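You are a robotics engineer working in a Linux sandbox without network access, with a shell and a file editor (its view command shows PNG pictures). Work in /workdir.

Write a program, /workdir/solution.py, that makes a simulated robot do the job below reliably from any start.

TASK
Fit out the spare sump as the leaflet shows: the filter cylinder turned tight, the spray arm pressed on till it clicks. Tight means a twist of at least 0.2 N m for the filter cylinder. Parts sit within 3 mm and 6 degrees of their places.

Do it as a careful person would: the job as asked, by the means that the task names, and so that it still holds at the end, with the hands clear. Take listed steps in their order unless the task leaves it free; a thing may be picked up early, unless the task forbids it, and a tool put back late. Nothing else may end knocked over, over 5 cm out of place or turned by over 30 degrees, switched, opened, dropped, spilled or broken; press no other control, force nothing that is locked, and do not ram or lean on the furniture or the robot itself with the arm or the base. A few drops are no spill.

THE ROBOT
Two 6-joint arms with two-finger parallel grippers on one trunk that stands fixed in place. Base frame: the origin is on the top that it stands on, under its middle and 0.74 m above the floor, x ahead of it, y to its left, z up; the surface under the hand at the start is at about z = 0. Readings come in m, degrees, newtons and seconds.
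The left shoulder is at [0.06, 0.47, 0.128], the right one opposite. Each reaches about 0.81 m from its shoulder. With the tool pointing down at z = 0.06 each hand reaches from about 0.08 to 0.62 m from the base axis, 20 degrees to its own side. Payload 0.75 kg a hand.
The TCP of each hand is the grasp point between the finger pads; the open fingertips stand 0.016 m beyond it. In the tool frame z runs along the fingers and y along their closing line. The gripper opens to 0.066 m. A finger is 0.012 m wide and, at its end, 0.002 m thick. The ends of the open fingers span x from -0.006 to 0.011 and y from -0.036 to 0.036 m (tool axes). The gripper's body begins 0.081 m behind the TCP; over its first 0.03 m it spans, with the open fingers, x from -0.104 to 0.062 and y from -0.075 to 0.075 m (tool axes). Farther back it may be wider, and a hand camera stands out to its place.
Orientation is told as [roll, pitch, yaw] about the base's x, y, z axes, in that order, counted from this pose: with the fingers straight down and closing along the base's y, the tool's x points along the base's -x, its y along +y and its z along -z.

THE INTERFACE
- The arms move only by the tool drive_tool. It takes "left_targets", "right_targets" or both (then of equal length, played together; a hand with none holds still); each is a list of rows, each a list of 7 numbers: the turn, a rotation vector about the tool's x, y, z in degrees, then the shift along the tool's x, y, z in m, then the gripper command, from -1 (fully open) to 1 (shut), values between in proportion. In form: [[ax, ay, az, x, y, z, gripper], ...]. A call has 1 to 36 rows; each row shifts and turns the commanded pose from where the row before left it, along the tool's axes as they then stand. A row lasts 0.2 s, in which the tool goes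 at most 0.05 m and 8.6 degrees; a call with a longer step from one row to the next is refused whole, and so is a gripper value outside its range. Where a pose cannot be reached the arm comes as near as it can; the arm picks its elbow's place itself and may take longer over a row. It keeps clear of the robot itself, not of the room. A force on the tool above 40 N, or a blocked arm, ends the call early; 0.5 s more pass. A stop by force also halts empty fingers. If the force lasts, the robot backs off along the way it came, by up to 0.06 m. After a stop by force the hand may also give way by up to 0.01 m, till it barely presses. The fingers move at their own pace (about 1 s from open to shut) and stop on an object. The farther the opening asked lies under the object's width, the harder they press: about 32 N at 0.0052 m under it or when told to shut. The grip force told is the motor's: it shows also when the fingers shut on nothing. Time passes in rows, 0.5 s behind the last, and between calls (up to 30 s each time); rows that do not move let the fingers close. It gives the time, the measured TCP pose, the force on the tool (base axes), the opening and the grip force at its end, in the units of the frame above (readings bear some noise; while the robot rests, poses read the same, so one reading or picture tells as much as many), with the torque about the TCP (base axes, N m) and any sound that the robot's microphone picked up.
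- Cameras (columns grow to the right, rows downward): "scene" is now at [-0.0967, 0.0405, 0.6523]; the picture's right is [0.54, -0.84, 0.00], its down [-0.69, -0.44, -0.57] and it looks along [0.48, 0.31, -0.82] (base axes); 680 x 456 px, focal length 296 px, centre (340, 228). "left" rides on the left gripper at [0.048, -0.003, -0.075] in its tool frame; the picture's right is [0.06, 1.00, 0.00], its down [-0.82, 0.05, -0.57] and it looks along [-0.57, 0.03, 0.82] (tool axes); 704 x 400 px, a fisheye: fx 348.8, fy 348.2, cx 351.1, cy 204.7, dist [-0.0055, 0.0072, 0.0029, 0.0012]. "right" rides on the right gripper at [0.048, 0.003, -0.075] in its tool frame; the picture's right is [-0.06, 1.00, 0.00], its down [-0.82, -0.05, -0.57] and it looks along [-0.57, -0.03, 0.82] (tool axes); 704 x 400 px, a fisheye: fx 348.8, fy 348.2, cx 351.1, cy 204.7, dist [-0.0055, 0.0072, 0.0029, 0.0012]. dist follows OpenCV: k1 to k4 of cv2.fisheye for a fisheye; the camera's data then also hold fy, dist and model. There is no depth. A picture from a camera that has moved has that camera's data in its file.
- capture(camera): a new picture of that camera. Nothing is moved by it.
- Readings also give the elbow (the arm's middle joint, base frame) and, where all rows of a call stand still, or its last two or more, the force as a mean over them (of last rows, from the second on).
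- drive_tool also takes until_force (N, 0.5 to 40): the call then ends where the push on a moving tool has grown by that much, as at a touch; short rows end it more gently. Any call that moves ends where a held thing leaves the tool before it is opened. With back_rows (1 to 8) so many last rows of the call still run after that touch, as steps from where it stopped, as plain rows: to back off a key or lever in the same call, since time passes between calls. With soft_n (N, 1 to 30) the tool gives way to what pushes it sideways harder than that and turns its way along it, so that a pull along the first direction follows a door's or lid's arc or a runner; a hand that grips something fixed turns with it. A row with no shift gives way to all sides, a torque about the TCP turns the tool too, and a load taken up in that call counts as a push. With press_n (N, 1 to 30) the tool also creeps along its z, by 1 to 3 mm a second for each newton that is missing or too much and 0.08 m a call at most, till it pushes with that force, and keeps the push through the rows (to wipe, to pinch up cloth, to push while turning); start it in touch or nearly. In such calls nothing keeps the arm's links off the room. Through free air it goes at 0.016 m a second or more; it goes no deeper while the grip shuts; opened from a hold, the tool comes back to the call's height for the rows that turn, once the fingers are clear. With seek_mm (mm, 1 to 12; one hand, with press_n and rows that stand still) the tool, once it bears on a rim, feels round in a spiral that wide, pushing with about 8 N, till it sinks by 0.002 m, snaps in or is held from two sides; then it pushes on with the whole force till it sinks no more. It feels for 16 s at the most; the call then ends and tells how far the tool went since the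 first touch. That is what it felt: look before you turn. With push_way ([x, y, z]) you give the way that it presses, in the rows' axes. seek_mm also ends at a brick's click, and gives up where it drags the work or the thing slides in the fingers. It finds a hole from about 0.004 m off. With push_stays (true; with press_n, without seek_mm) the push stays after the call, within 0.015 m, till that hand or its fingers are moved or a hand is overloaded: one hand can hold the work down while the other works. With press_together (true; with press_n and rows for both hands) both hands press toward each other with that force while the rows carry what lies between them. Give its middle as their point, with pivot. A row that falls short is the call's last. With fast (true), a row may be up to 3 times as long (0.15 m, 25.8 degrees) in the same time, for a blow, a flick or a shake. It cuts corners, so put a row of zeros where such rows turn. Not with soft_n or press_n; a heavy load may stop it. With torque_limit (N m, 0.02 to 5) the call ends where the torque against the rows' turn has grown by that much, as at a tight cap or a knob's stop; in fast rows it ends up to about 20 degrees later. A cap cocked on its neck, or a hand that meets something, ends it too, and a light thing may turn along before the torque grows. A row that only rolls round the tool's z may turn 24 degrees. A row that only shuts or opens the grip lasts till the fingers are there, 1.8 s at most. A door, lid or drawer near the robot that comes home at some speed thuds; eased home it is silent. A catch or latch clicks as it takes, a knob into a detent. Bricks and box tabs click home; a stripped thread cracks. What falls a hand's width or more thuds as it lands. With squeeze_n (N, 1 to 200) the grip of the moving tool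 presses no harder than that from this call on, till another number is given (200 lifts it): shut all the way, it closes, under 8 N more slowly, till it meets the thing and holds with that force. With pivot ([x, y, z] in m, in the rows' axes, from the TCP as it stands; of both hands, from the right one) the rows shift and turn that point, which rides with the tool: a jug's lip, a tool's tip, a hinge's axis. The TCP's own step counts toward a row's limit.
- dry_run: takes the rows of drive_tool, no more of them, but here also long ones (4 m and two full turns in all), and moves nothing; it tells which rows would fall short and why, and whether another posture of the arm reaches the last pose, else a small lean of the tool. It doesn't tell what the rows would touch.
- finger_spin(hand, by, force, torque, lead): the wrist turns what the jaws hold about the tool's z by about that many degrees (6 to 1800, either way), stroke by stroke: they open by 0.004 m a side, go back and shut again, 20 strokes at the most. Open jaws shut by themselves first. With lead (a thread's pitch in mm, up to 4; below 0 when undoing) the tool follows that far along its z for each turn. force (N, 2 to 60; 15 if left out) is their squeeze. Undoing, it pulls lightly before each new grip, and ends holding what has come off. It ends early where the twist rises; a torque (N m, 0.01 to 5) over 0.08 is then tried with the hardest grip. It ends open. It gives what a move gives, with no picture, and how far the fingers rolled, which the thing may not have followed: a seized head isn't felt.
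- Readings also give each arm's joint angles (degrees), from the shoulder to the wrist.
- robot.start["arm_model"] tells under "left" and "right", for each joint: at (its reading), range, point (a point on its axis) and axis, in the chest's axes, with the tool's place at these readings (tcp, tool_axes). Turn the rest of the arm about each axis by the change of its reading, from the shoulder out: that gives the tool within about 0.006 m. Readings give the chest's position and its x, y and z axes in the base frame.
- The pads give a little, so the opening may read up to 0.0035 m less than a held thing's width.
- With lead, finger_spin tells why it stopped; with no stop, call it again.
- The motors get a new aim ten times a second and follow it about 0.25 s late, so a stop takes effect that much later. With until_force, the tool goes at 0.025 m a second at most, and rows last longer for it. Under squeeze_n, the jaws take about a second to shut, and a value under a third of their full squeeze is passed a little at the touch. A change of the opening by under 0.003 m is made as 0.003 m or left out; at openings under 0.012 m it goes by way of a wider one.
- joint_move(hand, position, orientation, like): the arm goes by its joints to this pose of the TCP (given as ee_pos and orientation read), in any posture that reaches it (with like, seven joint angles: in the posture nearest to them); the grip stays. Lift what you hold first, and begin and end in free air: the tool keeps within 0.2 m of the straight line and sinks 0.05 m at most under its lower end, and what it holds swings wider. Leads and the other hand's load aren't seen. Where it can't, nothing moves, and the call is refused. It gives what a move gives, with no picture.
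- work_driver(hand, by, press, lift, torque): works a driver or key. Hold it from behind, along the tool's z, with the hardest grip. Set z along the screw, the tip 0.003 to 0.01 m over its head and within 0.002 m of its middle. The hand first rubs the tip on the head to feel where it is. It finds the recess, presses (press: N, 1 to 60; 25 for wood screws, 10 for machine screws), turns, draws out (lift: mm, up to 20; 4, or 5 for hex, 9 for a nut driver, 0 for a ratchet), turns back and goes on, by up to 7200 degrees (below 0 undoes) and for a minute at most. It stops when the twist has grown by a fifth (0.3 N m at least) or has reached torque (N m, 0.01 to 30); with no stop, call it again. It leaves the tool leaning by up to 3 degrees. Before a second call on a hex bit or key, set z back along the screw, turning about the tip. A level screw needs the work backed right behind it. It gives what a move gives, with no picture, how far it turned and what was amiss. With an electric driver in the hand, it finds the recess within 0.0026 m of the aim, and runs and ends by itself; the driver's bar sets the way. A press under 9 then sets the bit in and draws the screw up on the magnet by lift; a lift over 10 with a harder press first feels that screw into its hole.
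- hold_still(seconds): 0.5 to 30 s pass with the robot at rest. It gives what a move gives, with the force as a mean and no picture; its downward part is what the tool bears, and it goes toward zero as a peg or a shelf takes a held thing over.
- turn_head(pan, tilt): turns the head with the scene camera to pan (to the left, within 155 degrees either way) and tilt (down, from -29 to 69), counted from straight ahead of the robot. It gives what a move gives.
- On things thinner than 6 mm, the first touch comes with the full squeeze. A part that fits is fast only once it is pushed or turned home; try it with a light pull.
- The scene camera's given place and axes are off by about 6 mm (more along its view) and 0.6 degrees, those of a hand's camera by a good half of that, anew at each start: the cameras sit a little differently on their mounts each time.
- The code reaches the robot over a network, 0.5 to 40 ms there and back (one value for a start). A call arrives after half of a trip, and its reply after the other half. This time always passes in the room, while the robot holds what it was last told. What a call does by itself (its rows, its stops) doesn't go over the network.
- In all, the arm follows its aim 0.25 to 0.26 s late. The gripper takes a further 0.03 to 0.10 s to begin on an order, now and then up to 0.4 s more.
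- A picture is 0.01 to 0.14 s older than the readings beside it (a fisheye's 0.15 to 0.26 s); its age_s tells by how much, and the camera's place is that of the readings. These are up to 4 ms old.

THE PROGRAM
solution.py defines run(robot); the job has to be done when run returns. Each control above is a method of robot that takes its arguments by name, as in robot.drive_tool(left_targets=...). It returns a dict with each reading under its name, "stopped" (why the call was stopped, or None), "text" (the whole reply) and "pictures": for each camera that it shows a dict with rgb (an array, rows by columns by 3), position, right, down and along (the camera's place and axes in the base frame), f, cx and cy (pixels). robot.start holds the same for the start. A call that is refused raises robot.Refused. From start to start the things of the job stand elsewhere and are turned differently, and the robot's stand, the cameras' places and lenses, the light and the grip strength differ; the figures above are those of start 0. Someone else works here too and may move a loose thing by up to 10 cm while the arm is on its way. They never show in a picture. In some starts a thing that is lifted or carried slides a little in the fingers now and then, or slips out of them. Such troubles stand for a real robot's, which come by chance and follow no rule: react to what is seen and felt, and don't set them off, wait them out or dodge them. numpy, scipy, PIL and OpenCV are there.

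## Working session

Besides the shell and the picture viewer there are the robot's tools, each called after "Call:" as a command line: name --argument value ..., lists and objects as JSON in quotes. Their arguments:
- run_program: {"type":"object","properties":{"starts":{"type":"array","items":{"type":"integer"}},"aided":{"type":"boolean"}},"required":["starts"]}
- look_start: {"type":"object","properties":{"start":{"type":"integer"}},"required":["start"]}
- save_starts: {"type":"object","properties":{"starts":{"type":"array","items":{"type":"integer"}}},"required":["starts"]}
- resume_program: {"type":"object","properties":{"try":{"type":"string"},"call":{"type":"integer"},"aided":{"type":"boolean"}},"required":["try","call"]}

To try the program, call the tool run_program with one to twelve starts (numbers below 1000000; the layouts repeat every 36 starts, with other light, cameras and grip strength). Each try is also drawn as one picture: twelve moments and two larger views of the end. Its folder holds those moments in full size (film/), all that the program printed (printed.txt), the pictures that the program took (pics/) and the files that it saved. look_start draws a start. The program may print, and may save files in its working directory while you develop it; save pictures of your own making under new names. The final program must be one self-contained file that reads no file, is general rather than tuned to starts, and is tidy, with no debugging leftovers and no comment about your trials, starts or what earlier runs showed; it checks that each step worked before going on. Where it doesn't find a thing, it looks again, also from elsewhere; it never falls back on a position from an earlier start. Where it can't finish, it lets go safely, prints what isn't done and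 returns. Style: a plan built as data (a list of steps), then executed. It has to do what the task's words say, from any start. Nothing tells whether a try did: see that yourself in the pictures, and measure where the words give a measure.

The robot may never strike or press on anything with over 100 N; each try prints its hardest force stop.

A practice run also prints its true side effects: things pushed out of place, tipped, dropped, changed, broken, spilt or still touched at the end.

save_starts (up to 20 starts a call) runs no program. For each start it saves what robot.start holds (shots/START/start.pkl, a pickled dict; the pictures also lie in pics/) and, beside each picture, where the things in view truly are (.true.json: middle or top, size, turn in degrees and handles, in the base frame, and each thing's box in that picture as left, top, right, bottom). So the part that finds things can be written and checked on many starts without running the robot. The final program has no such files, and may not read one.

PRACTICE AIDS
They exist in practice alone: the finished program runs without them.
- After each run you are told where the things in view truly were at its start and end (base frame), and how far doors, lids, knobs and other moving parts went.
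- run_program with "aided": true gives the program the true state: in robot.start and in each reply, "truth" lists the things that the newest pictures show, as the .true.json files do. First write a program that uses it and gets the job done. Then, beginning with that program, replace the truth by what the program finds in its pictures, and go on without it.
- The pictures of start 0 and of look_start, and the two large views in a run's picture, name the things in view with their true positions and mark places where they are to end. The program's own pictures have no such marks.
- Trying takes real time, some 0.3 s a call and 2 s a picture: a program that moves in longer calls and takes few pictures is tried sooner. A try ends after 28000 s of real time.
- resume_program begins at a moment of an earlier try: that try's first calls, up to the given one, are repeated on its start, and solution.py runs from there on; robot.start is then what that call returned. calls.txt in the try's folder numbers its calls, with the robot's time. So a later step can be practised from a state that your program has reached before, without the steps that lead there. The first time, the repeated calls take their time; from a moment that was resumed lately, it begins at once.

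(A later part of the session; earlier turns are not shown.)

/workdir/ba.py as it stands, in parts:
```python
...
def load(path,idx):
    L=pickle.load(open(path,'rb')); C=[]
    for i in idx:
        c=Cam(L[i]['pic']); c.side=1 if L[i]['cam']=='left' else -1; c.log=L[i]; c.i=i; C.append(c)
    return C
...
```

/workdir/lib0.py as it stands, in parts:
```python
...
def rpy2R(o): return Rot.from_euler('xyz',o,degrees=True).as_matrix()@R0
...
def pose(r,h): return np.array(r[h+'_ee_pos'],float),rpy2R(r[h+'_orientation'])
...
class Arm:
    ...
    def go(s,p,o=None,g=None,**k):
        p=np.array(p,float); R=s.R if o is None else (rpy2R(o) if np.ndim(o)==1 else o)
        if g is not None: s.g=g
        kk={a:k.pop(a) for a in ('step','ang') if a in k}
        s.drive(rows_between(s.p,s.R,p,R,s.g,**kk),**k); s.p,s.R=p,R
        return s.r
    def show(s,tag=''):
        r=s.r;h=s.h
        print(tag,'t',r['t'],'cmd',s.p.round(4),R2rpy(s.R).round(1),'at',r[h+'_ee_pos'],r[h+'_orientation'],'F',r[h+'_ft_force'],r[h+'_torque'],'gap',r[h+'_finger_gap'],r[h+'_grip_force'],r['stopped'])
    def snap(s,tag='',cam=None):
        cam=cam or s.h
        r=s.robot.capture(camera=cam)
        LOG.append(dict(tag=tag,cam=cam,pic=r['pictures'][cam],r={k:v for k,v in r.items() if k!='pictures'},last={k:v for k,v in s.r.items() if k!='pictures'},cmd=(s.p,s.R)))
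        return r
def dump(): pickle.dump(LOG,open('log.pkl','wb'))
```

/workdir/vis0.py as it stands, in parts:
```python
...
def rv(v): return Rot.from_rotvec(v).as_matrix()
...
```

```bash
cd /workdir; cat > kin0.py <<'E'
from vis0 import *
J=[0,1,3,4,5,6]
class Kin:
    def __init__(s,start,h):
        m=start['arm_model'][h]; o=np.array(start['chest position'])
        s.at=np.radians(m['at'])[J]; s.pt=np.array(m['point'])[J]+o; s.ax=np.array(m['axis'])[J]; s.ax/=np.linalg.norm(s.ax,axis=1,keepdims=True)
        s.p=np.array(m['tcp'])+o; U,_,V=np.linalg.svd(np.array(m['tool_axes']).T); s.R=U@V; s.rng=np.radians(m['range'])[J]
    def fk(s,q):
        R=np.eye(3);t=np.zeros(3);A=[];P=[]
        for i in range(6):
            A.append(R@s.ax[i]);P.append(R@s.pt[i]+t); r=rv(s.ax[i]*(q[i]-s.at[i])); t=t+R@(s.pt[i]-r@s.pt[i]); R=R@r
        return R@s.p+t,R@s.R,np.array(A),np.array(P)
E
cat > t3.py <<'E'
from kin0 import *
g,X,C=pickle.load(open('all_ba3.pkl','rb')); st=pickle.load(open('shots/1/start.pkl','rb'))
for h,side in (('right',-1),('left',1)):
    K=Kin(st,h); D=[]
    for x,(i,sd,R,t,mt,r) in zip(X,C):
        if mt is None or sd!=side: continue
        Rc,tc=rv(x[:3])@R,t+x[3:]; Rt=Rc@mt[0].T; pt=tc-Rt@mt[1]; p,Rr=pose(r,h); q=np.radians(r[h+'_joint angles'])[J]
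        pf,Rf,A,P=K.fk(q); e=Rot.from_matrix(Rt@Rr.T).as_rotvec()
        print(i,'dp',((pt-p)*1e3).round(1),'dR',np.degrees(e).round(2),'fk',((pf-p)*1e3).round(1),np.degrees(Rot.from_matrix(Rf@Rr.T).as_rotvec()).round(1),'q',np.degrees(q).round())
        if i!=16: D.append((pt-p,e,np.cross(A,pf-P).T,A.T))
    M=np.concatenate([np.r_[d[2]/.001,d[3]/.005] for d in D]); y=np.concatenate([np.r_[d[0]/.001,d[1]/.005] for d in D])
    dq=np.linalg.lstsq(M,y,rcond=None)[0]; print('dq',np.degrees(dq).round(2)); res=(y-M@dq).reshape(-1,6); res[:,3:]*=np.degrees(.005); print(res.round(1))
E
python3 t3.py
```

```text
5 dp [-2.1 -2.5  6.6] dR [ 2.93  2.28 -1.28] fk [ 0.4 -0.3 -0.2] [0. 0. 0.] q [57. 25. 60. -0. 95. 56.]
6 dp [-5.7  7.6 10.2] dR [ 2.95  2.17 -1.78] fk [-0.2  0.2  0.2] [0.1 0.  0. ] q [54. 22. 78. -0. 81. 54.]
7 dp [-4.   1.5 -1. ] dR [ 2.94  2.02 -0.03] fk [-0.2 -0.1 -0.3] [-0.1  0.   0. ] q [54. 21. 69. -0. 92. 93.]
8 dp [-3.7  2.2  1.2] dR [ 3.1   2.24 -2.6 ] fk [ 0.   0.1 -0.1] [ 0.1 -0.   0. ] q [54. 21. 68. -1. 92. 15.]
9 dp [-4.3  2.5  1.3] dR [ 3.06  2.26 -2.48] fk [ 0.2 -0.1  0.1] [ 0.  -0.1  0. ] q [ 52.  23.  64.  -0.  94. -38.]
10 dp [-2.   1.5  4.1] dR [ 3.1   1.26 -1.79] fk [-0.3  0.1  0.1] [ 0.  -0.   0.1] q [ 45.  37.  51.  18. 110. -42.]
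16 dp [-2.6  3.1  3.4] dR [ 3.92 -3.03 -1.37] fk [ 0.2 -0.  -0.3] [0.  0.  0.1] q [ 24.  11. 111.  -0.  58.  24.]
18 dp [-1.1 -0.2  4. ] dR [ 2.88  2.25 -3.07] fk [0.5 0.2 0.6] [ 0.  -0.1 -0. ] q [ 58.  -5. 121.  -0.  64.  58.]
19 dp [-4.4  4.6  1.6] dR [ 2.48  1.82 -3.74] fk [0.  0.1 0.2] [ 0.1  0.  -0.1] q [ 57.  -0. 124.  -1.  56. -32.]
21 dp [-0.5 11.5  5.7] dR [ 2.27  2.72 -3.02] fk [-0.  -0.3 -0.2] [-0.1  0.1 -0.1] q [ 68. -32. 144.  -1.  68.  68.]
22 dp [-8.7  2.9  1.1] dR [ 1.54  2.34 -1.82] fk [-0.1 -0.2 -0.1] [-0.   0.   0.1] q [ 71. -26. 144.  -1.  63. 151.]
dq [-0.96 -0.53 -0.    3.38 -0.45  0.57]
[[ 0.6 -5.2  2.3  0.3 -0.  -0. ]
 [-3.4  4.1  6.1  0.2  0.1  0.3]
 [-1.2 -1.7 -5.   0.2 -0.1  1.5]
 [-1.  -1.  -2.8  0.3  0.1 -1.1]
 [-1.8 -0.6 -2.8  0.2  0.2 -1.1]
 [-1.4 -2.  -3.1  0.3 -0.4 -0.3]
 [ 2.6 -4.7  1.3  0.4  0.2 -0.1]
 [-1.6  0.3 -1.1  0.1 -0.  -0.3]
 [ 6.3  6.7  4.3  0.2  0.2 -0.2]
 [-2.3 -1.2 -0.5 -0.4 -0.2  1.2]]
24 dp [2.2 4.4 8.5] dR [ 0.14 -2.32 -3.34] fk [ 0.6 -0.   0.2] [-0.  -0.1 -0. ] q [ 56.   5. 100.  -1.  75.  56.]
25 dp [-4.3 -2.4  8.9] dR [ 0.15 -2.2  -3.72] fk [ 0.2 -0.4  0.3] [ 0.  -0.  -0.1] q [ 52.  15. 103.  -1.  62.  52.]
26 dp [-0.4 -5.5  0.4] dR [ 0.86  1.05 -2.87] fk [ 0.5 -0.5  0.4] [-0.1 -0.  -0. ] q [ 68.  10. 121. -40.  46.  96.]
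28 dp [-0.2 -3.3 -2.6] dR [ 0.02 -1.88 -2.25] fk [ 0.   0.3 -0.6] [ 0.1  0.1 -0. ] q [ 54.  42.  32.   9. 110. -13.]
30 dp [-0.5 -4.5 -1.9] dR [-0.   -1.37 -2.07] fk [0.1 0.2 0. ] [ 0. -0. -0.] q [ 58.  52.  14.   2. 118. -19.]
dq [ 0.72 -0.39  0.25 -1.42 -0.69 -1.98]
[[ 1.5  5.3  7.2  0.  -0.7 -0.3]
 [-4.7 -0.9  7.3  0.  -0.7 -0.3]
 [ 1.  -0.9 -2.5  0.2  2.   0.8]
 [ 0.8 -1.  -4.1  0.2 -0.3 -0.1]
 [ 0.6 -1.9 -4.1  0.1  0.   0. ]]
```

```bash
mkdir -p /workdir/src; cd /workdir; cat > src/a_head.py <<'E'
"""Fit out the spare sump: screen, filter cylinder, strainer basket, bearing ring, spray arm.

The head camera finds the parts roughly. The hand cameras then fit edge models of the parts,
which gives their place relative to the fingers and also calibrates the arms' joint readings.
Lengths are in metres, angles in radians, and a pose is a 4 x 4 matrix in the base frame.
"""
from dataclasses import dataclass, field

import cv2
import numpy as np
from scipy.ndimage import map_coordinates, maximum_filter
from scipy.spatial.transform import Rotation

DEG = np.pi / 180
UP = np.array([0.0, 0.0, 1.0])


class Trouble(Exception):
    """A step did not work as it should."""


# ---------------------------------------------------------------- poses

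def turn(vector):
    return Rotation.from_rotvec(vector).as_matrix()


def turn_vector(matrix):
    return Rotation.from_matrix(matrix).as_rotvec()


def pose(place=(0, 0, 0), axes=None):
    out = np.eye(4)
    out[:3, 3] = place
    if axes is not None:
        out[:3, :3] = axes
    return out


def upright(x, y, z=0.0, yaw=0.0):
    return pose((x, y, z), turn(UP * yaw))


def squared(axes):
    u, _, v = np.linalg.svd(axes)
    return u @ v


def inverse(t):
    return pose(-t[:3, :3].T @ t[:3, 3], t[:3, :3].T)


def carry(t, points):
    return np.asarray(points) @ t[:3, :3].T + t[:3, 3]


def nudged(t, step):
    """The pose shifted by step[:3] and turned in place by step[3:], in base axes."""
    return pose(t[:3, 3] + step[:3], turn(step[3:]) @ t[:3, :3])


def raised(t, height):
    return pose(t[:3, 3] + UP * height, t[:3, :3])


def offset(start, end):
    """The step for which nudged(start, step) is end."""
    return np.r_[end[:3, 3] - start[:3, 3], turn_vector(end[:3, :3] @ start[:3, :3].T)]


def yaw_of(t):
    return np.arctan2(t[1, 0], t[0, 0])


def lean_of(t):
    return np.arccos(np.clip(t[2, 2], -1, 1))


def wrapped(angle, period=2 * np.pi):
    return (angle + period / 2) % period - period / 2


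def length(vector):
    return np.linalg.norm(vector, axis=-1)


def unit(vector):
    return vector / (length(vector)[..., None] + 1e-12)


def grid(*axes):
    return np.stack(np.meshgrid(*axes, indexing="ij"), -1).reshape(-1, len(axes))


def span(half, step):
    count = int(np.ceil(half / step - 1e-9))
    return np.arange(-count, count + 1) * step


E
cat > src/b_shapes.py <<'E'
# ---------------------------------------------------------------- what the parts look like

CHANNELS = np.array([[1 / 3, 1 / 3, 1 / 3], [-1, 0, 1], [1, 0, 0], [0, 0, 1]], np.float32)
LIGHT, BLUENESS, RED, BLUE = range(4)
RISES, FALLS, EITHER = 1, -1, 0        # what the channel does outward across an edge
FAR, NEAR, ALL = -1, 1, 0              # on which side of the thing, for the camera, it shows
EDGE = np.dtype([("at", float, 3), ("along", float, 3), ("out", float, 3),
                 ("channel", int), ("sign", int), ("side", int)])


def edge_points(at, along, out, channel, sign, side):
    points = np.zeros(len(at), EDGE)
    points["at"], points["along"], points["out"] = at, along, out
    points["channel"], points["sign"], points["side"] = channel, sign, side
    return points


def circle(radius, z, channel, sign, side=ALL, x=0.0, y=0.0, count=40, keep=None):
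    angle = (np.arange(count) + 0.5) * 2 * np.pi / count
    out = np.c_[np.cos(angle), np.sin(angle), np.zeros(count)]
    if keep is not None:
        out = out[keep(out)]
    return edge_points(radius * out + (x, y, z), np.cross(UP, out), out, channel, sign, side)


def line(start, end, out, channel, sign, side=ALL, count=10):
    at = np.linspace(start, end, count + 2)[1:-1]
    return edge_points(at, unit(at[-1] - at[0]), unit(np.array(out, float)), channel, sign, side)


@dataclass
class Drum:
    """An upright solid cylinder with round holes (x, y, radius) through it."""
    radius: float
    low: float
    high: float
    x: float = 0.0
    y: float = 0.0
    holes: tuple = ()

    def hides(self, points, eye, grow):
        ray = eye - points
        rise = np.where(abs(ray[:, 2]) < 1e-9, 1e-9, ray[:, 2])
        ends = (np.array([[self.low - grow], [self.high + grow]]) - points[:, 2]) / rise
        first, last = np.clip(ends.min(0), 0, 1), np.clip(ends.max(0), 0, 1)
        start, ray = points[:, :2], ray[:, :2]
        closest = (((self.x, self.y) - start) * ray).sum(1) / ((ray ** 2).sum(1) + 1e-12)
        closest = start + np.clip(closest, first, last)[:, None] * ray
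        hit = (last > first) & (length(closest - (self.x, self.y)) < self.radius + grow)
        for x, y, radius in self.holes:
            widest = np.maximum(*(length(start + s[:, None] * ray - (x, y)) for s in (first, last)))
            hit &= widest > radius - grow
        return hit

    def distance(self, points):
        aside = length(points[..., :2] - (self.x, self.y)) - self.radius
        above = np.maximum(points[..., 2] - self.high, self.low - points[..., 2])
        outside = np.hypot(np.maximum(aside, 0), np.maximum(above, 0))
        return outside + np.minimum(np.maximum(aside, above), 0)


@dataclass(eq=False)
class Shape:
    """A thing in its own frame: the origin under its middle, z up."""
    name: str
    edges: np.ndarray
    drums: list
    period: float = 0.0    # the turn after which it looks the same; 0 if it is round

    def __post_init__(self):
        self.edges = np.concatenate(self.edges)
        self.height = max(drum.high for drum in self.drums)
        self.radius = max(np.hypot(drum.x, drum.y) + drum.radius for drum in self.drums)


# The sump's and the screen's x axis runs from the spindle to the bore.
BORE_X, SPINDLE_X = 0.04, -0.04
BORE_FLOOR, DISH_FLOOR, RIM_TOP, SHOULDER, SPINDLE_TOP = 0.022, 0.072, 0.0785, 0.116, 0.145
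NOZZLES = [(way * x, way * y) for way in (1, -1)
           for x, y in ((0.045, 0.004), (0.072, -0.004), (0.098, 0.003), (0.124, -0.002))]

SUMP = Shape("sump", [
    circle(0.096, RIM_TOP, BLUENESS, FALLS, FAR, count=120),
    circle(0.0266, DISH_FLOOR, LIGHT, RISES, x=BORE_X, count=60),
    circle(0.0266, BORE_FLOOR + 0.0004, LIGHT, RISES, x=BORE_X),
    circle(0.0074, SPINDLE_TOP, LIGHT, RISES, x=SPINDLE_X, count=30),
    circle(0.0154, SHOULDER, LIGHT, EITHER, x=SPINDLE_X, count=24),
], [
    Drum(0.096, 0.0, DISH_FLOOR, holes=((BORE_X, 0, 0.0266),)),
    Drum(0.096, DISH_FLOOR, RIM_TOP, holes=((0, 0, 0.090),)),
    Drum(0.0154, DISH_FLOOR, SHOULDER, x=SPINDLE_X),
    Drum(0.011, SHOULDER, SPINDLE_TOP, x=SPINDLE_X),
], 2 * np.pi)

SCREEN = Shape("flat filter screen", [
    circle(0.0885, 0.002, RED, RISES, count=90),
    circle(0.083, 0.002, BLUE, FALLS, count=90),
    circle(0.0264, 0.002, BLUENESS, EITHER, x=BORE_X),
    circle(0.0234, 0.0202, LIGHT, RISES, FAR, x=SPINDLE_X),
    circle(0.0234, 0.0202, LIGHT, EITHER, NEAR, x=SPINDLE_X),
    circle(0.0182, 0.0202, LIGHT, EITHER, x=SPINDLE_X),
], [
    Drum(0.0885, 0.0, 0.002, holes=((BORE_X, 0, 0.0264), (SPINDLE_X, 0, 0.0182))),
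    Drum(0.0234, 0.002, 0.0202, x=SPINDLE_X, holes=((SPINDLE_X, 0, 0.0182),)),
], 2 * np.pi)

CYLINDER = Shape("filter cylinder", [
    circle(0.0292, 0.067, BLUENESS, FALLS, FAR, count=60),
    circle(0.0292, 0.0512, BLUENESS, FALLS, NEAR, count=60),
    circle(0.0224, 0.067, BLUENESS, RISES, NEAR, count=60),
    circle(0.0224, 0.0523, BLUENESS, RISES, FAR, count=60),
    circle(0.0257, 0.0, RED, RISES, NEAR),
], [
    Drum(0.0257, 0.0, 0.0512, holes=((0, 0, 0.0224),)),
    Drum(0.0292, 0.0512, 0.067, holes=((0, 0, 0.0224),)),
])

BASKET = Shape("strainer basket", [
    circle(0.026, 0.0405, BLUE, FALLS, FAR, count=60),
    circle(0.026, 0.0385, BLUE, FALLS, NEAR, count=60),
    circle(0.0178, 0.0405, BLUE, RISES, NEAR),
    circle(0.0186, 0.0, BLUE, FALLS, NEAR),
    *(line((-0.02, y, 0.055), (0.02, y, 0.055), (0, y, 0), BLUE, FALLS, count=14)
      for y in (0.0056, -0.0056)),
], [
    Drum(0.0186, 0.0, 0.0385),
    Drum(0.026, 0.0385, 0.0405),
    *(Drum(0.0056, 0.0405, 0.055, x=x) for x in np.linspace(-0.016, 0.016, 7)),
], np.pi)

RING = Shape("bearing ring", [
    circle(0.0185, 0.012, RED, RISES, FAR),
    circle(0.0185, 0.0, RED, RISES, NEAR),
    circle(0.012, 0.012, RED, FALLS, NEAR, count=30),
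    circle(0.012, 0.0, RED, FALLS, FAR, count=30),
], [Drum(0.0185, 0.0, 0.012, holes=((0, 0, 0.012),))])

SPRAY_ARM = Shape("spray arm", [
    circle(0.024, 0.0227, BLUENESS, FALLS, FAR, keep=lambda out: abs(out[:, 1]) > 0.75),
    circle(0.024, 0.0, BLUENESS, FALLS, NEAR, keep=lambda out: abs(out[:, 1]) > 0.75),
    circle(0.024, 0.0227, LIGHT, EITHER),
    *(circle(0.0044, 0.017, BLUENESS, FALLS, x=x, y=y, count=10) for x, y in NOZZLES),
    *(line((0.03 * a, 0.018 * b, 0.0148), (0.12 * a, 0.0123 * b, 0.0148), (0, b, 0),
           BLUENESS, FALLS, FAR, count=12) for a in (1, -1) for b in (1, -1)),
], [
    Drum(0.024, 0.0, 0.0227),
    *(Drum(0.0195 - 0.06 * abs(x), 0.003, 0.015, x=x) for x in np.linspace(-0.124, 0.124, 18)),
], np.pi)


def finger_shape(gap):
    """The outline of both fingertips in the tool frame, as the hand's own camera sees it."""
    edges = []
    for way in (1, -1):
        outer, corner, inner, outer_root, inner_root = (
            (x, way * (gap / 2 + y), z) for x, y, z in (
                (0.0085, 0.0017, 0.016), (0.0084, 0.0001, 0.016), (-0.0015, 0.0001, 0.016),
                (0.0157, 0.0172, -0.02), (-0.0179, 0.0046, -0.03)))
        edges += [line(outer, outer_root, (1, 0.3 * way, 0.3), LIGHT, RISES, count=16),
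                  line(corner, inner, (0, -way, 0.3), LIGHT, RISES, count=8),
                  line(inner, inner_root, (-0.3, -way, 0), LIGHT, RISES, count=16)]
    return Shape("fingers", edges, [Drum(0.0, 0.0, 0.0)])


# One finger as two convex pieces (blade and knuckle); y counts outward from its pad.
FINGER_PIECES = [
    np.array([(0.0085, 0, 0.016), (0.0085, 0.0017, 0.016), (-0.0015, 0, 0.016),
              (0.0187, 0.024, -0.035), (-0.030, 0.008, -0.064), (0.0, 0.04, -0.06)]),
    np.array([(x, y, z) for x, z in ((0.02, -0.03), (0.027, -0.036), (0.031, -0.045), (0.03, -0.07),
                                     (0.0, -0.07)) for y in (0.004, 0.033)]),
]


E
cat > src/c_vision.py <<'E'
# ---------------------------------------------------------------- fitting shapes to pictures

@dataclass
class Fit:
    pose: np.ndarray
    information: np.ndarray    # what the edges tell about a nudge of the pose
    support: float             # the share of the expected edges that was found
    count: int                 # how many edge points were found

    @property
    def good(self):
        return self.support > 0.55 and self.count >= 20


class View:
    """One picture, the camera's pose, and what is known to stand in the way."""

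    def __init__(self, picture):
        axes = squared(np.array([picture["right"], picture["down"], picture["along"]]).T)
        self.camera = pose(picture["position"], axes)
        self.focal = np.array([picture["f"], picture.get("fy", picture["f"])])
        self.centre = np.array([picture["cx"], picture["cy"]]) - 0.5
        self.fisheye = picture["dist"] if picture.get("model") == "fisheye" else None
        self.rgb = picture["rgb"].astype(np.float32)
        exposure = 110 / max(np.percentile(self.rgb.mean(2), 70), 20)
        planes = np.moveaxis(self.rgb @ CHANNELS.T * exposure, 2, 0).astype(np.float32)
        self.sharp = np.array([cv2.GaussianBlur(plane, (0, 0), 0.7) for plane in planes])
        soft = 1.0 if self.fisheye is None else 1.8
        self.soft = np.array([cv2.GaussianBlur(plane, (0, 0), soft) for plane in planes])
        self.usable = np.zeros(self.rgb.shape[:2], bool)
        self.usable[3:-3, 3:-3] = True

    def project(self, points):
        local = (np.asarray(points) - self.camera[:3, 3]) @ self.camera[:3, :3]
        if self.fisheye is None:
            return local[..., :2] / np.maximum(local[..., 2:], 1e-3) * self.focal + self.centre
        aside = np.hypot(local[..., 0], local[..., 1]) + 1e-12
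        angle = np.arctan2(aside, local[..., 2])
        bent = angle * np.polyval([*self.fisheye[::-1], 1], np.minimum(angle, 1.6) ** 2)
        return local[..., :2] * (bent / aside)[..., None] * self.focal + self.centre

    def index(self, pixels):
        rows, columns = self.usable.shape
        return (np.clip(np.rint(pixels[..., 1]), 0, rows - 1).astype(int),
                np.clip(np.rint(pixels[..., 0]), 0, columns - 1).astype(int))

    def cover(self, corners, margin):
        """Leave out the part of the picture that this convex body takes up."""
        ribs = np.linspace(corners[:, None], corners[None, :], 9).reshape(9, -1, 3)
        outline = np.clip(self.project(ribs), -3000, 3000).round().astype(np.int32)
        mask = np.zeros(self.usable.shape, np.uint8)
        count = len(corners)
        for a in range(count):
            for b in range(a):
                for c in range(b):
                    sides = [outline[:, i * count + j] for i, j in ((a, b), (b, c), (c, a))]
                    cv2.fillPoly(mask, [np.concatenate(sides)], 1)
        self.usable &= cv2.dilate(mask, np.ones((2 * margin + 1,) * 2, np.uint8)) == 0

    def shown_edges(self, shape, place, others):
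        """The shape's edge points that nothing hides, with their pixels and outward normals."""
        edges = shape.edges
        eye = carry(inverse(place), self.camera[:3, 3])
        facing = (unit(eye - edges["at"]) * edges["out"]).sum(1)
        shown = (edges["side"] == ALL) | (facing * edges["side"] > 0.02)
        for drum in shape.drums:
            shown &= ~drum.hides(edges["at"], eye, -0.0006)
        for other, other_place in others:
            points = carry(inverse(other_place) @ place, edges["at"])
            eye = carry(inverse(other_place), self.camera[:3, 3])
            for drum in other.drums:
                hidden = drum.hides(points, eye, 0.0012)
                touching = drum.distance(points) < 0.0012
                shown &= ~np.where(touching, drum.hides(points, eye, -0.0006), hidden)
        edges = edges[shown]
        pixels, ahead, outside = (self.project(carry(place, edges["at"] + 1e-4 * step))
                                  for step in (0, edges["along"], edges["out"]))
        normals = unit(ahead - pixels)[:, ::-1] * (-1, 1)
        normals *= np.sign(((outside - pixels) * normals).sum(1))[:, None]
        return edges, pixels, normals

    def scores(self, shape, place, shifts, others=()):
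        """How well the shape's outline matches the picture at each shift of its place."""
        edges, _, normals = self.shown_edges(shape, place, others)
        signed = np.flatnonzero(edges["sign"] != EITHER)
        signed = signed[::max(1, len(signed) // 70)]
        edges, across = edges[signed], normals[signed] * (1.3 if self.fisheye is None else 2.5)
        pixels = self.project(carry(place, edges["at"]) + shifts[:, None])
        outer, inner = (self.soft[(edges["channel"], *self.index(pixels + way * across))]
                        for way in (1, -1))
        usable = self.usable[self.index(pixels)]
        match = np.clip(edges["sign"] * (outer - inner) / 20, -0.6, 1) * usable
        return match.sum(1) / (0.7 * usable.sum(1) + 0.3 * len(edges) + 1)

    def search(self, shape, place, reach, depth=0.0, yaws=(0.0,), others=()):
        """The best matching pose within reach of the place, and its score."""
        sight = place[:3, 3] + UP * shape.height / 2 - self.camera[:3, 3]
        stride = length(sight) / self.focal[0] * (1.2 if self.fisheye is None else 4)
        across = unit(np.cross(sight, self.camera[:3, 0]))
        axes = np.array([unit(np.cross(across, sight)), across, unit(sight)])
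        if not depth:
            axes = np.eye(3)
        shifts = grid(span(reach, stride), span(reach, stride), span(depth, 0.006)) @ axes
        best_score, best = -np.inf, place
        for yaw in yaws:
            turned = place @ upright(0, 0, 0, yaw)
            scores = self.scores(shape, turned, shifts, others)
            if scores.max() > best_score:
                best_score = scores.max()
                best = nudged(turned, np.r_[shifts[scores.argmax()], 0, 0, 0])
        return best, best_score

    def find_edges(self, edges, pixels, normals, reach):
        """For each point: how far along its normal the nearest strong step lies, and its height."""
        steps = np.arange(-reach - 1.5, reach + 1.6, 0.5)
        channel = np.repeat(edges["channel"][:, None], len(steps), 1)
        profile = 0
        for aside in (-1.2, 0, 1.2):
            at = ((pixels + aside * normals[:, ::-1] * (-1, 1))[:, None]
                  + steps[:, None] * normals[:, None])
            profile = profile + map_coordinates(
                self.sharp, [channel, at[..., 1], at[..., 0]], order=1, mode="nearest") / 3
        slope = profile[:, 2:] - profile[:, :-2]
        slope = np.where(edges["sign"][:, None] == EITHER, abs(slope), slope * edges["sign"][:, None])
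        before, middle, after, steps = slope[:, :-2], slope[:, 1:-1], slope[:, 2:], steps[2:-2]
        peaks = np.where((middle >= before) & (middle >= after), middle, 0)
        best = (np.sqrt(np.maximum(peaks, 0)) * np.exp(-0.8 * (steps / reach) ** 2)).argmax(1)
        before, height, after = (a[np.arange(len(best)), best] for a in (before, peaks, after))
        fraction = 0.25 * (before - after) / np.minimum(before - 2 * height + after, -1e-6)
        return steps[best] + np.clip(fraction, -0.25, 0.25), height

    def refine(self, shape, place, spread, others=(), expected=None, reaches=(6, 4, 3, 2, 2)):
        """Move the shape until its edges lie on those in the picture.

        spread: how far each of the six parts of a nudge may well be from the expected pose.
        """
        expected = place if expected is None else expected
        stiffness = np.diag(1 / np.square(spread))
        for reach in reaches:
            edges, pixels, normals = self.shown_edges(shape, place, others)
            usable = self.usable[self.index(pixels)]
            if reach > 3:
                usable &= edges["sign"] != EITHER
            if usable.sum() < 8:
                return Fit(place, np.zeros((6, 6)), 0.0, 0)
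            edges, pixels, normals = edges[usable], pixels[usable], normals[usable]
            distance, height = self.find_edges(edges, pixels, normals, reach)
            found = pixels + distance[:, None] * normals
            trust = np.clip((height - 1.2) / 5, 0, 1) * self.usable[self.index(found)]
            for _ in range(4):
                points = carry(place, edges["at"])
                pixels = self.project(points)
                miss = ((found - pixels) * normals).sum(1)
                slope = np.stack([((self.project(points + 1e-5 * axis) - pixels) * normals).sum(1)
                                  for axis in np.eye(3)], 1) / 1e-5
                slope = np.c_[slope, np.cross(points - place[:3, 3], slope)]
                weight = trust / (1 + (miss / (0.3 * reach)) ** 2) ** 2 / (0.4 * reach) ** 2
                information = slope.T @ (slope * weight[:, None])
                pull = slope.T @ (weight * miss) + stiffness @ offset(place, expected)
                place = nudged(place, np.linalg.solve(information + stiffness, pull))
        matched = (abs(miss) < 1.0) & (trust > 0.1)
        signed = edges["sign"] != EITHER
        return Fit(place, information, matched[signed].sum() / max(signed.sum(), 1), matched.sum())


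E
cat lib0.py > solution.py; cat >> solution.py <<'E'
def run(robot):
    A=Arm(robot,'right'); B=Arm(robot,'left')
    robot.turn_head(pan=-7,tilt=58); A.snap('scene','scene')
    def v(A,tag,p,yaw=0,tilt=0):
        R=rpy2R([0,0,yaw])@Rot.from_euler('y',-tilt,degrees=True).as_matrix()
        A.go(p,R); A.r=robot.hold_still(seconds=0.5); A.show(tag); A.snap(tag)
    v(A,'f',[0.2,-0.25,0.2]); v(B,'f',[0.2,0.3,0.2])
    for p,y,t in [([0.30,-0.07,0.2],0,0),([0.28,-0.1,0.17],0,0),([0.28,-0.1,0.17],50,0),([0.32,-0.13,0.17],90,0),([0.32,-0.13,0.22],130,0),([0.3,-0.13,0.2],50,15),([0.27,-0.15,0.17],50,25),([0.25,-0.18,0.12],50,30),([0.25,-0.18,0.12],50,0),([0.22,-0.08,0.2],0,0),([0.30,-0.04,0.2],-40,0),([0.32,-0.02,0.19],-90,0),([0.30,-0.07,0.2],0,0),([0.301,-0.075,0.18],0,0),([0.30,-0.07,0.2],0,0),([0.305,-0.07,0.2],0,0),([0.30,-0.07,0.2],0,0),([0.30,-0.065,0.2],0,0),([0.30,-0.07,0.2],0,0),([0.22,-0.214,0.2],90,0),([0.22,-0.214,0.1],90,0),([0.22,-0.214,0.05],90,0),([0.2,-0.214,0.1],0,0)]:
        v(A,'sump',p,y,t)
    A.go([0.25,-0.35,0.25],[0,0,0])
    for p,y,t in [([0.26,0.16,0.2],0,0),([0.26,0.16,0.1],0,0),([0.28,0.18,0.1],-60,0),([0.28,0.18,0.1],-120,0),([0.28,0.14,0.1],60,0),([0.25,0.2,0.1],-50,25),([0.30,0.05,0.2],-60,0),([0.30,0.02,0.2],-60,15),([0.30,0.02,0.17],-60,25),([0.30,0.05,0.17],-90,0),([0.22,0.03,0.17],-30,0)]:
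        v(B,'scr',p,y,t)
    dump()
E
```

```text
(no output)
```

Call:
run_program --starts '[1,37,73]'

```text
start 1: the program ran to its end; ended at 107 s after 111 calls; force stops 0; side effects: none; picture: runs/007_start1/film.png
truly, at the start (base frame, m): flat filter screen middle [0.282, 0.163, 0.011], turned 165.0 degrees; bearing ring middle [0.41, -0.323, 0.006], turned 38.0 degrees; strainer basket middle [0.122, -0.317, 0.028], turned 25.0 degrees; short spray arm middle [0.228, -0.214, 0.013], turned -3.0 degrees; filter cylinder middle [0.448, -0.149, 0.034], turned -44.0 degrees; thumb nut middle [0.26, -0.551, 0.124], turned -90.0 degrees; pump housing middle [0.246, -0.605, 0.111], turned -90.0 degrees; chrome cover middle [0.305, 0.407, 0.011], turned 90.0 degrees; thumb nut middle [0.26, -0.659, 0.124], turned -90.0 degrees; chrome cover middle [0.385, 0.41, 0.011], turned 90.0 degrees; scrap tray middle [0.26, -0.437, 0.013], turned -92.0 degrees; stem cap middle [0.24, 0.565, 0.008], turned 90.0 degrees; green handwheel middle [0.32, 0.322, 0.008], turned -56.0 degrees; chrome cover middle [0.465, 0.407, 0.011], turned 90.0 degrees; blue handwheel middle [0.406, 0.322, 0.008], turned -90.0 degrees; leaflet middle [0.514, -0.605, 0.133], turned -90.0 degrees
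truly, at the end (base frame, m): flat filter screen middle [0.282, 0.163, 0.011], turned 165.0 degrees; bearing ring middle [0.41, -0.323, 0.006], turned 38.0 degrees; strainer basket middle [0.122, -0.317, 0.028], turned 25.0 degrees; short spray arm middle [0.228, -0.214, 0.013], turned -3.0 degrees; filter cylinder middle [0.448, -0.149, 0.034], turned -44.0 degrees; thumb nut middle [0.26, -0.551, 0.124], turned -90.0 degrees; scrap tray middle [0.26, -0.437, 0.013], turned -92.0 degrees; pump housing middle [0.246, -0.605, 0.111], turned -90.0 degrees; thumb nut middle [0.26, -0.659, 0.124], turned -90.0 degrees; green handwheel middle [0.32, 0.322, 0.008], turned -56.0 degrees; blue handwheel middle [0.406, 0.322, 0.008], turned -90.0 degrees; leaflet middle [0.619, -0.065, 0.133], turned -90.0 degrees; leaflet middle [0.514, -0.605, 0.133], turned -90.0 degrees; chrome cover middle [0.305, 0.407, 0.011], turned 90.0 degrees; red handwheel middle [0.492, 0.322, 0.008], turned -73.0 degrees; chrome cover middle [0.385, 0.41, 0.011], turned 90.0 degrees
.07] gap 0.0659 0.0 None
sump t 56.0 cmd [ 0.3  -0.07  0.2 ] [0. 0. 0.] at [0.3033, -0.0687, 0.1925] [-1.4, 0.1, 0.0] F [2.8, 4.1, 1.4] [-0.1, 0.0, 0.02] gap 0.0659 0.0 None
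sump t 60.2 cmd [ 0.22  -0.214  0.2  ] [ 0.  0. 90.] at [0.2204, -0.2118, 0.1964] [-0.2, 0.9, 89.7] F [1.3, 3.1, 0.8] [-0.03, 0.02, -0.03] gap 0.0659 0.0 None
sump t 62.4 cmd [ 0.22  -0.214  0.1  ] [ 0.  0. 90.] at [0.2204, -0.2133, 0.1011] [-0.6, 0.2, 89.8] F [-1.3, 1.1, 2.0] [-0.03, 0.03, -0.05] gap 0.0659 0.1 None
sump t 64.4 cmd [ 0.22  -0.214  0.05 ] [ 0.  0. 90.] at [0.2211, -0.2135, 0.0512] [-0.6, 0.2, 89.8] F [-0.2, 0.1, 0.9] [-0.01, 0.03, -0.02] gap 0.0659 0.2 None
sump t 68.6 cmd [ 0.2   -0.214  0.1  ] [0. 0. 0.] at [0.2016, -0.2189, 0.0933] [-1.2, 0.1, 0.2] F [1.1, 0.2, -2.4] [0.03, -0.06, 0.04] gap 0.0659 0.1 None
scr t 72.9 cmd [0.26 0.16 0.2 ] [0. 0. 0.] at [0.2597, 0.1624, 0.1964] [1.1, 0.0, 0.0] F [-0.6, 2.6, -1.0] [0.03, 0.05, -0.06] gap 0.0659 0.0 None
scr t 75.1 cmd [0.26 0.16 0.1 ] [0. 0. 0.] at [0.261, 0.1602, 0.1001] [0.4, -0.5, -0.2] F [-0.6, -0.1, 1.7] [0.04, 0.03, 0.01] gap 0.0659 0.0 None
scr t 78.5 cmd [0.28 0.18 0.1 ] [  0.   0. -60.] at [0.2802, 0.1806, 0.0946] [0.7, 1.1, -60.1] F [2.1, -3.7, -0.8] [0.07, 0.03, 0.07] gap 0.0659 0.1 None
scr t 81.9 cmd [0.28 0.18 0.1 ] [   0.    0. -120.] at [0.2804, 0.181, 0.0945] [-0.6, 1.1, -120.1] F [1.3, -3.3, -0.5] [0.02, 0.03, 0.07] gap 0.0659 0.1 None
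scr t 88.7 cmd [0.28 0.14 0.1 ] [ 0.  0. 60.] at [0.2818, 0.1454, 0.0976] [0.1, -0.8, 59.6] F [-1.8, 3.4, 0.0] [-0.06, -0.02, -0.03] gap 0.0659 0.0 None
scr t 93.5 cmd [0.25 0.2  0.1 ] [ -0. -25. -50.] at [0.2509, 0.2014, 0.096] [0.8, -24.1, -50.5] F [0.9, -3.2, -0.2] [0.06, 0.02, 0.04] gap 0.0659 0.0 None
scr t 96.1 cmd [0.3  0.05 0.2 ] [  0.   0. -60.] at [0.3021, 0.0525, 0.1951] [0.8, 1.1, -59.6] F [-2.3, 5.6, -1.8] [-0.02, -0.07, 0.09] gap 0.0659 0.1 None
scr t 98.3 cmd [0.3  0.02 0.2 ] [ -0. -15. -60.] at [0.3029, 0.0206, 0.1854] [0.8, -13.2, -60.5] F [3.6, -5.7, 0.6] [0.05, 0.05, -0.08] gap 0.0659 0.0 None
scr t 100.3 cmd [0.3  0.02 0.17] [  0. -25. -60.] at [0.3028, 0.0215, 0.1565] [1.1, -23.4, -60.6] F [2.6, -4.3, 0.3] [0.06, 0.05, -0.01] gap 0.0659 0.1 None
scr t 103.1 cmd [0.3  0.05 0.17] [  0.   0. -90.] at [0.2996, 0.0522, 0.1648] [0.2, 1.1, -89.9] F [-3.2, 5.5, -1.7] [-0.07, 0.0, 0.05] gap 0.0659 0.1 None
scr t 106.5 cmd [0.22 0.03 0.17] [  0.   0. -30.] at [0.2232, 0.0305, 0.1566] [1.6, 1.0, -30.6] F [1.9, -6.2, 0.9] [0.07, 0.0, -0.06] gap 0.0659 0.1 None

start 37: the program ran to its end; ended at 103 s after 111 calls; force stops 0; side effects: none; picture: runs/007_start37/film.png
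truly, at the start (base frame, m): flat filter screen middle [0.282, 0.163, 0.011], turned 165.0 degrees; bearing ring middle [0.41, -0.323, 0.006], turned 38.0 degrees; strainer basket middle [0.122, -0.317, 0.028], turned 25.0 degrees; short spray arm middle [0.228, -0.214, 0.013], turned -3.0 degrees; filter cylinder middle [0.448, -0.149, 0.034], turned -44.0 degrees; chrome cover middle [0.305, 0.407, 0.011], turned 90.0 degrees; chrome cover middle [0.385, 0.41, 0.011], turned 90.0 degrees; thumb nut middle [0.26, -0.551, 0.124], turned -90.0 degrees; stem cap middle [0.24, 0.565, 0.008], turned 90.0 degrees; green handwheel middle [0.32, 0.322, 0.008], turned -56.0 degrees; chrome cover middle [0.465, 0.407, 0.011], turned 90.0 degrees; blue handwheel middle [0.406, 0.322, 0.008], turned -90.0 degrees; scrap tray middle [0.26, -0.437, 0.013], turned -92.0 degrees; pump housing middle [0.246, -0.605, 0.111], turned -90.0 degrees; red handwheel middle [0.492, 0.322, 0.008], turned -73.0 degrees; thumb nut middle [0.26, -0.659, 0.124], turned -90.0 degrees
truly, at the end (base frame, m): flat filter screen middle [0.282, 0.163, 0.011], turned 165.0 degrees; bearing ring middle [0.41, -0.323, 0.006], turned 38.0 degrees; strainer basket middle [0.122, -0.317, 0.028], turned 25.0 degrees; short spray arm middle [0.228, -0.214, 0.013], turned -3.0 degrees; filter cylinder middle [0.448, -0.149, 0.034], turned -44.0 degrees; thumb nut middle [0.26, -0.551, 0.124], turned -90.0 degrees; scrap tray middle [0.26, -0.437, 0.013], turned -92.0 degrees; pump housing middle [0.246, -0.605, 0.111], turned -90.0 degrees; thumb nut middle [0.26, -0.659, 0.124], turned -90.0 degrees; green handwheel middle [0.32, 0.322, 0.008], turned -56.0 degrees; blue handwheel middle [0.406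, 0.322, 0.008], turned -90.0 degrees; leaflet middle [0.619, -0.065, 0.133], turned -90.0 degrees; leaflet middle [0.514, -0.605, 0.133], turned -90.0 degrees; chrome cover middle [0.305, 0.407, 0.011], turned 90.0 degrees; red handwheel middle [0.492, 0.322, 0.008], turned -73.0 degrees; chrome cover middle [0.385, 0.41, 0.011], turned 90.0 degrees
[0.05, -0.03, 0.06] gap 0.066 0.1 None
sump t 53.6 cmd [ 0.3  -0.07  0.2 ] [0. 0. 0.] at [0.3012, -0.0689, 0.194] [-0.9, 0.0, -0.3] F [1.5, 3.9, 1.7] [-0.04, 0.01, -0.02] gap 0.066 0.0 None
sump t 57.7 cmd [ 0.22  -0.214  0.2  ] [ 0.  0. 90.] at [0.2182, -0.2126, 0.1978] [-0.1, 0.7, 89.8] F [1.2, 4.2, 0.8] [-0.04, 0.0, -0.08] gap 0.066 0.0 None
sump t 59.9 cmd [ 0.22  -0.214  0.1  ] [ 0.  0. 90.] at [0.2193, -0.2131, 0.1001] [-0.5, -0.1, 89.9] F [0.1, 1.1, 1.1] [-0.03, 0.06, -0.05] gap 0.066 0.1 None
sump t 61.8 cmd [ 0.22  -0.214  0.05 ] [ 0.  0. 90.] at [0.2204, -0.2116, 0.0515] [-0.5, -0.1, 89.9] F [-0.7, 0.6, 2.0] [-0.07, 0.04, -0.04] gap 0.066 0.1 None
sump t 65.9 cmd [ 0.2   -0.214  0.1  ] [0. 0. 0.] at [0.2008, -0.2174, 0.095] [-1.0, 0.3, 0.1] F [1.3, 0.3, -2.1] [-0.03, 0.01, 0.08] gap 0.066 0.0 None
scr t 70.0 cmd [0.26 0.16 0.2 ] [0. 0. 0.] at [0.2602, 0.1641, 0.1962] [0.8, -0.2, -0.2] F [-2.1, 4.2, -1.9] [-0.04, -0.03, -0.05] gap 0.066 0.2 None
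scr t 72.1 cmd [0.26 0.16 0.1 ] [0. 0. 0.] at [0.2614, 0.1616, 0.1007] [0.3, -0.5, -0.3] F [0.2, 0.0, 1.8] [0.04, 0.04, -0.02] gap 0.066 0.1 None
scr t 75.5 cmd [0.28 0.18 0.1 ] [  0.   0. -60.] at [0.2803, 0.1797, 0.0968] [0.4, 0.7, -59.8] F [0.3, -3.5, 0.2] [0.06, -0.02, 0.04] gap 0.066 0.0 None
scr t 78.8 cmd [0.28 0.18 0.1 ] [   0.    0. -120.] at [0.281, 0.1817, 0.0953] [-0.3, 1.0, -119.8] F [1.7, -3.3, 0.0] [0.0, 0.02, 0.05] gap 0.066 0.0 None
scr t 85.5 cmd [0.28 0.14 0.1 ] [ 0.  0. 60.] at [0.2818, 0.145, 0.0977] [0.4, -0.7, 59.6] F [-3.0, 3.3, -1.0] [-0.04, -0.06, -0.07] gap 0.066 0.0 None
scr t 90.4 cmd [0.25 0.2  0.1 ] [ -0. -25. -50.] at [0.2509, 0.2015, 0.0964] [0.9, -24.5, -50.6] F [0.8, -3.3, 0.0] [0.03, -0.04, 0.02] gap 0.066 0.1 None
scr t 93.0 cmd [0.3  0.05 0.2 ] [  0.   0. -60.] at [0.3018, 0.0539, 0.1947] [1.0, 0.8, -59.6] F [-3.4, 5.8, -2.0] [-0.05, -0.06, 0.05] gap 0.066 0.2 None
scr t 95.1 cmd [0.3  0.02 0.2 ] [ -0. -15. -60.] at [0.3025, 0.02, 0.1849] [0.9, -13.1, -60.4] F [3.6, -5.5, 1.0] [0.04, 0.06, -0.04] gap 0.066 0.2 None
scr t 97.0 cmd [0.3  0.02 0.17] [  0. -25. -60.] at [0.3018, 0.0219, 0.1578] [0.7, -23.3, -60.6] F [2.1, -4.6, -0.3] [0.08, 0.07, 0.01] gap 0.066 0.1 None
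scr t 99.8 cmd [0.3  0.05 0.17] [  0.   0. -90.] at [0.2993, 0.0521, 0.1661] [0.3, 0.9, -89.9] F [-3.1, 5.2, -1.5] [-0.05, 0.03, 0.02] gap 0.066 0.1 None
scr t 103.1 cmd [0.22 0.03 0.17] [  0.   0. -30.] at [0.2234, 0.0309, 0.1571] [1.7, 0.8, -30.3] F [2.6, -6.7, 0.4] [0.03, 0.0, -0.05] gap 0.066 0.1 None

start 73: the program ran to its end; ended at 104 s after 111 calls; force stops 0; side effects: none; picture: runs/007_start73/film.png
truly, at the start (base frame, m): flat filter screen middle [0.282, 0.163, 0.011], turned 165.0 degrees; bearing ring middle [0.411, -0.322, 0.006], turned 38.0 degrees; strainer basket middle [0.122, -0.317, 0.028], turned 25.0 degrees; short spray arm middle [0.228, -0.214, 0.013], turned -3.0 degrees; filter cylinder middle [0.448, -0.149, 0.034], turned -44.0 degrees; chrome cover middle [0.305, 0.407, 0.011], turned 90.0 degrees; chrome cover middle [0.385, 0.41, 0.011], turned 90.0 degrees; thumb nut middle [0.26, -0.551, 0.124], turned -90.0 degrees; stem cap middle [0.24, 0.565, 0.008], turned 90.0 degrees; green handwheel middle [0.32, 0.322, 0.008], turned -56.0 degrees; chrome cover middle [0.465, 0.407, 0.011], turned 90.0 degrees; blue handwheel middle [0.406, 0.322, 0.008], turned -90.0 degrees; scrap tray middle [0.26, -0.437, 0.013], turned -92.0 degrees; pump housing middle [0.246, -0.605, 0.111], turned -90.0 degrees; red handwheel middle [0.492, 0.322, 0.008], turned -73.0 degrees; thumb nut middle [0.26, -0.659, 0.124], turned -90.0 degrees
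truly, at the end (base frame, m): flat filter screen middle [0.282, 0.163, 0.011], turned 165.0 degrees; bearing ring middle [0.411, -0.322, 0.006], turned 38.0 degrees; strainer basket middle [0.122, -0.317, 0.028], turned 25.0 degrees; short spray arm middle [0.228, -0.214, 0.013], turned -3.0 degrees; filter cylinder middle [0.448, -0.149, 0.034], turned -44.0 degrees; thumb nut middle [0.26, -0.551, 0.124], turned -90.0 degrees; scrap tray middle [0.26, -0.437, 0.013], turned -92.0 degrees; pump housing middle [0.246, -0.605, 0.111], turned -90.0 degrees; thumb nut middle [0.26, -0.659, 0.124], turned -90.0 degrees; green handwheel middle [0.32, 0.322, 0.008], turned -56.0 degrees; blue handwheel middle [0.406, 0.322, 0.008], turned -90.0 degrees; leaflet middle [0.619, -0.065, 0.133], turned -90.0 degrees; leaflet middle [0.514, -0.605, 0.133], turned -90.0 degrees; chrome cover middle [0.305, 0.407, 0.011], turned 90.0 degrees; red handwheel middle [0.492, 0.322, 0.008], turned -73.0 degrees; chrome cover middle [0.385, 0.41, 0.011], turned 90.0 degrees
, -0.03, 0.07] gap 0.0659 0.1 None
sump t 53.9 cmd [ 0.3  -0.07  0.2 ] [0. 0. 0.] at [0.3023, -0.068, 0.1939] [-0.8, 0.0, -0.2] F [1.6, 4.0, 1.2] [-0.03, 0.01, 0.02] gap 0.0659 0.1 None
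sump t 58.1 cmd [ 0.22  -0.214  0.2  ] [ 0.  0. 90.] at [0.22, -0.2107, 0.1973] [0.0, 0.7, 89.9] F [2.1, 3.4, 1.0] [-0.06, 0.04, -0.08] gap 0.0659 0.1 None
sump t 60.2 cmd [ 0.22  -0.214  0.1  ] [ 0.  0. 90.] at [0.2201, -0.2127, 0.1038] [-0.4, 0.0, 89.9] F [0.8, 0.3, 0.6] [-0.02, 0.07, -0.04] gap 0.0659 0.1 None
sump t 62.1 cmd [ 0.22  -0.214  0.05 ] [ 0.  0. 90.] at [0.2218, -0.2103, 0.0526] [-0.4, 0.0, 89.9] F [0.6, 0.8, 2.5] [-0.07, 0.03, 0.05] gap 0.0659 0.0 None
sump t 66.3 cmd [ 0.2   -0.214  0.1  ] [0. 0. 0.] at [0.2018, -0.2165, 0.0937] [-0.9, 0.3, -0.1] F [1.4, -0.1, -2.4] [-0.02, 0.0, 0.07] gap 0.0659 0.1 None
scr t 70.3 cmd [0.26 0.16 0.2 ] [0. 0. 0.] at [0.2636, 0.1595, 0.1954] [0.9, 0.0, 0.0] F [-2.4, 2.8, -1.2] [0.01, 0.04, -0.04] gap 0.0659 0.1 None
scr t 72.5 cmd [0.26 0.16 0.1 ] [0. 0. 0.] at [0.263, 0.1599, 0.1003] [0.3, -0.4, -0.1] F [0.8, -0.5, 2.1] [0.06, 0.06, 0.01] gap 0.0659 0.0 None
scr t 75.8 cmd [0.28 0.18 0.1 ] [  0.   0. -60.] at [0.2813, 0.181, 0.0933] [0.4, 1.0, -59.9] F [2.2, -3.2, -0.4] [0.03, 0.05, 0.08] gap 0.0659 0.1 None
scr t 79.2 cmd [0.28 0.18 0.1 ] [   0.    0. -120.] at [0.2809, 0.1819, 0.0938] [-0.9, 1.1, -119.3] F [-0.2, -0.5, -1.3] [-0.05, 0.02, 0.08] gap 0.0659 0.0 None
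scr t 85.9 cmd [0.28 0.14 0.1 ] [ 0.  0. 60.] at [0.2817, 0.1445, 0.0965] [0.1, -0.8, 59.8] F [-0.6, 3.2, 0.0] [-0.02, 0.02, -0.06] gap 0.0659 0.0 None
scr t 90.8 cmd [0.25 0.2  0.1 ] [ -0. -25. -50.] at [0.2518, 0.2003, 0.0962] [0.7, -24.3, -50.5] F [1.1, -2.8, 0.4] [0.04, 0.07, 0.02] gap 0.0659 0.0 None
scr t 93.4 cmd [0.3  0.05 0.2 ] [  0.   0. -60.] at [0.3035, 0.054, 0.1966] [0.9, 0.9, -59.5] F [-3.6, 5.7, -2.4] [-0.03, 0.0, 0.04] gap 0.0659 0.0 None
scr t 95.5 cmd [0.3  0.02 0.2 ] [ -0. -15. -60.] at [0.3027, 0.02, 0.1865] [0.9, -13.2, -60.3] F [3.8, -5.1, 1.2] [0.05, 0.08, -0.03] gap 0.0659 0.0 None
scr t 97.4 cmd [0.3  0.02 0.17] [  0. -25. -60.] at [0.3011, 0.02, 0.1587] [0.8, -23.1, -60.3] F [2.4, -4.6, 0.3] [0.07, 0.04, 0.06] gap 0.0659 0.0 None
scr t 100.2 cmd [0.3  0.05 0.17] [  0.   0. -90.] at [0.2983, 0.0505, 0.1657] [0.0, 1.1, -90.0] F [-2.6, 4.6, -1.6] [-0.08, 0.02, 0.02] gap 0.0659 0.1 None
scr t 103.5 cmd [0.22 0.03 0.17] [  0.   0. -30.] at [0.225, 0.0305, 0.1582] [1.5, 0.9, -30.2] F [2.0, -5.7, 0.6] [0.06, -0.02, -0.07] gap 0.0659 0.0 None
```

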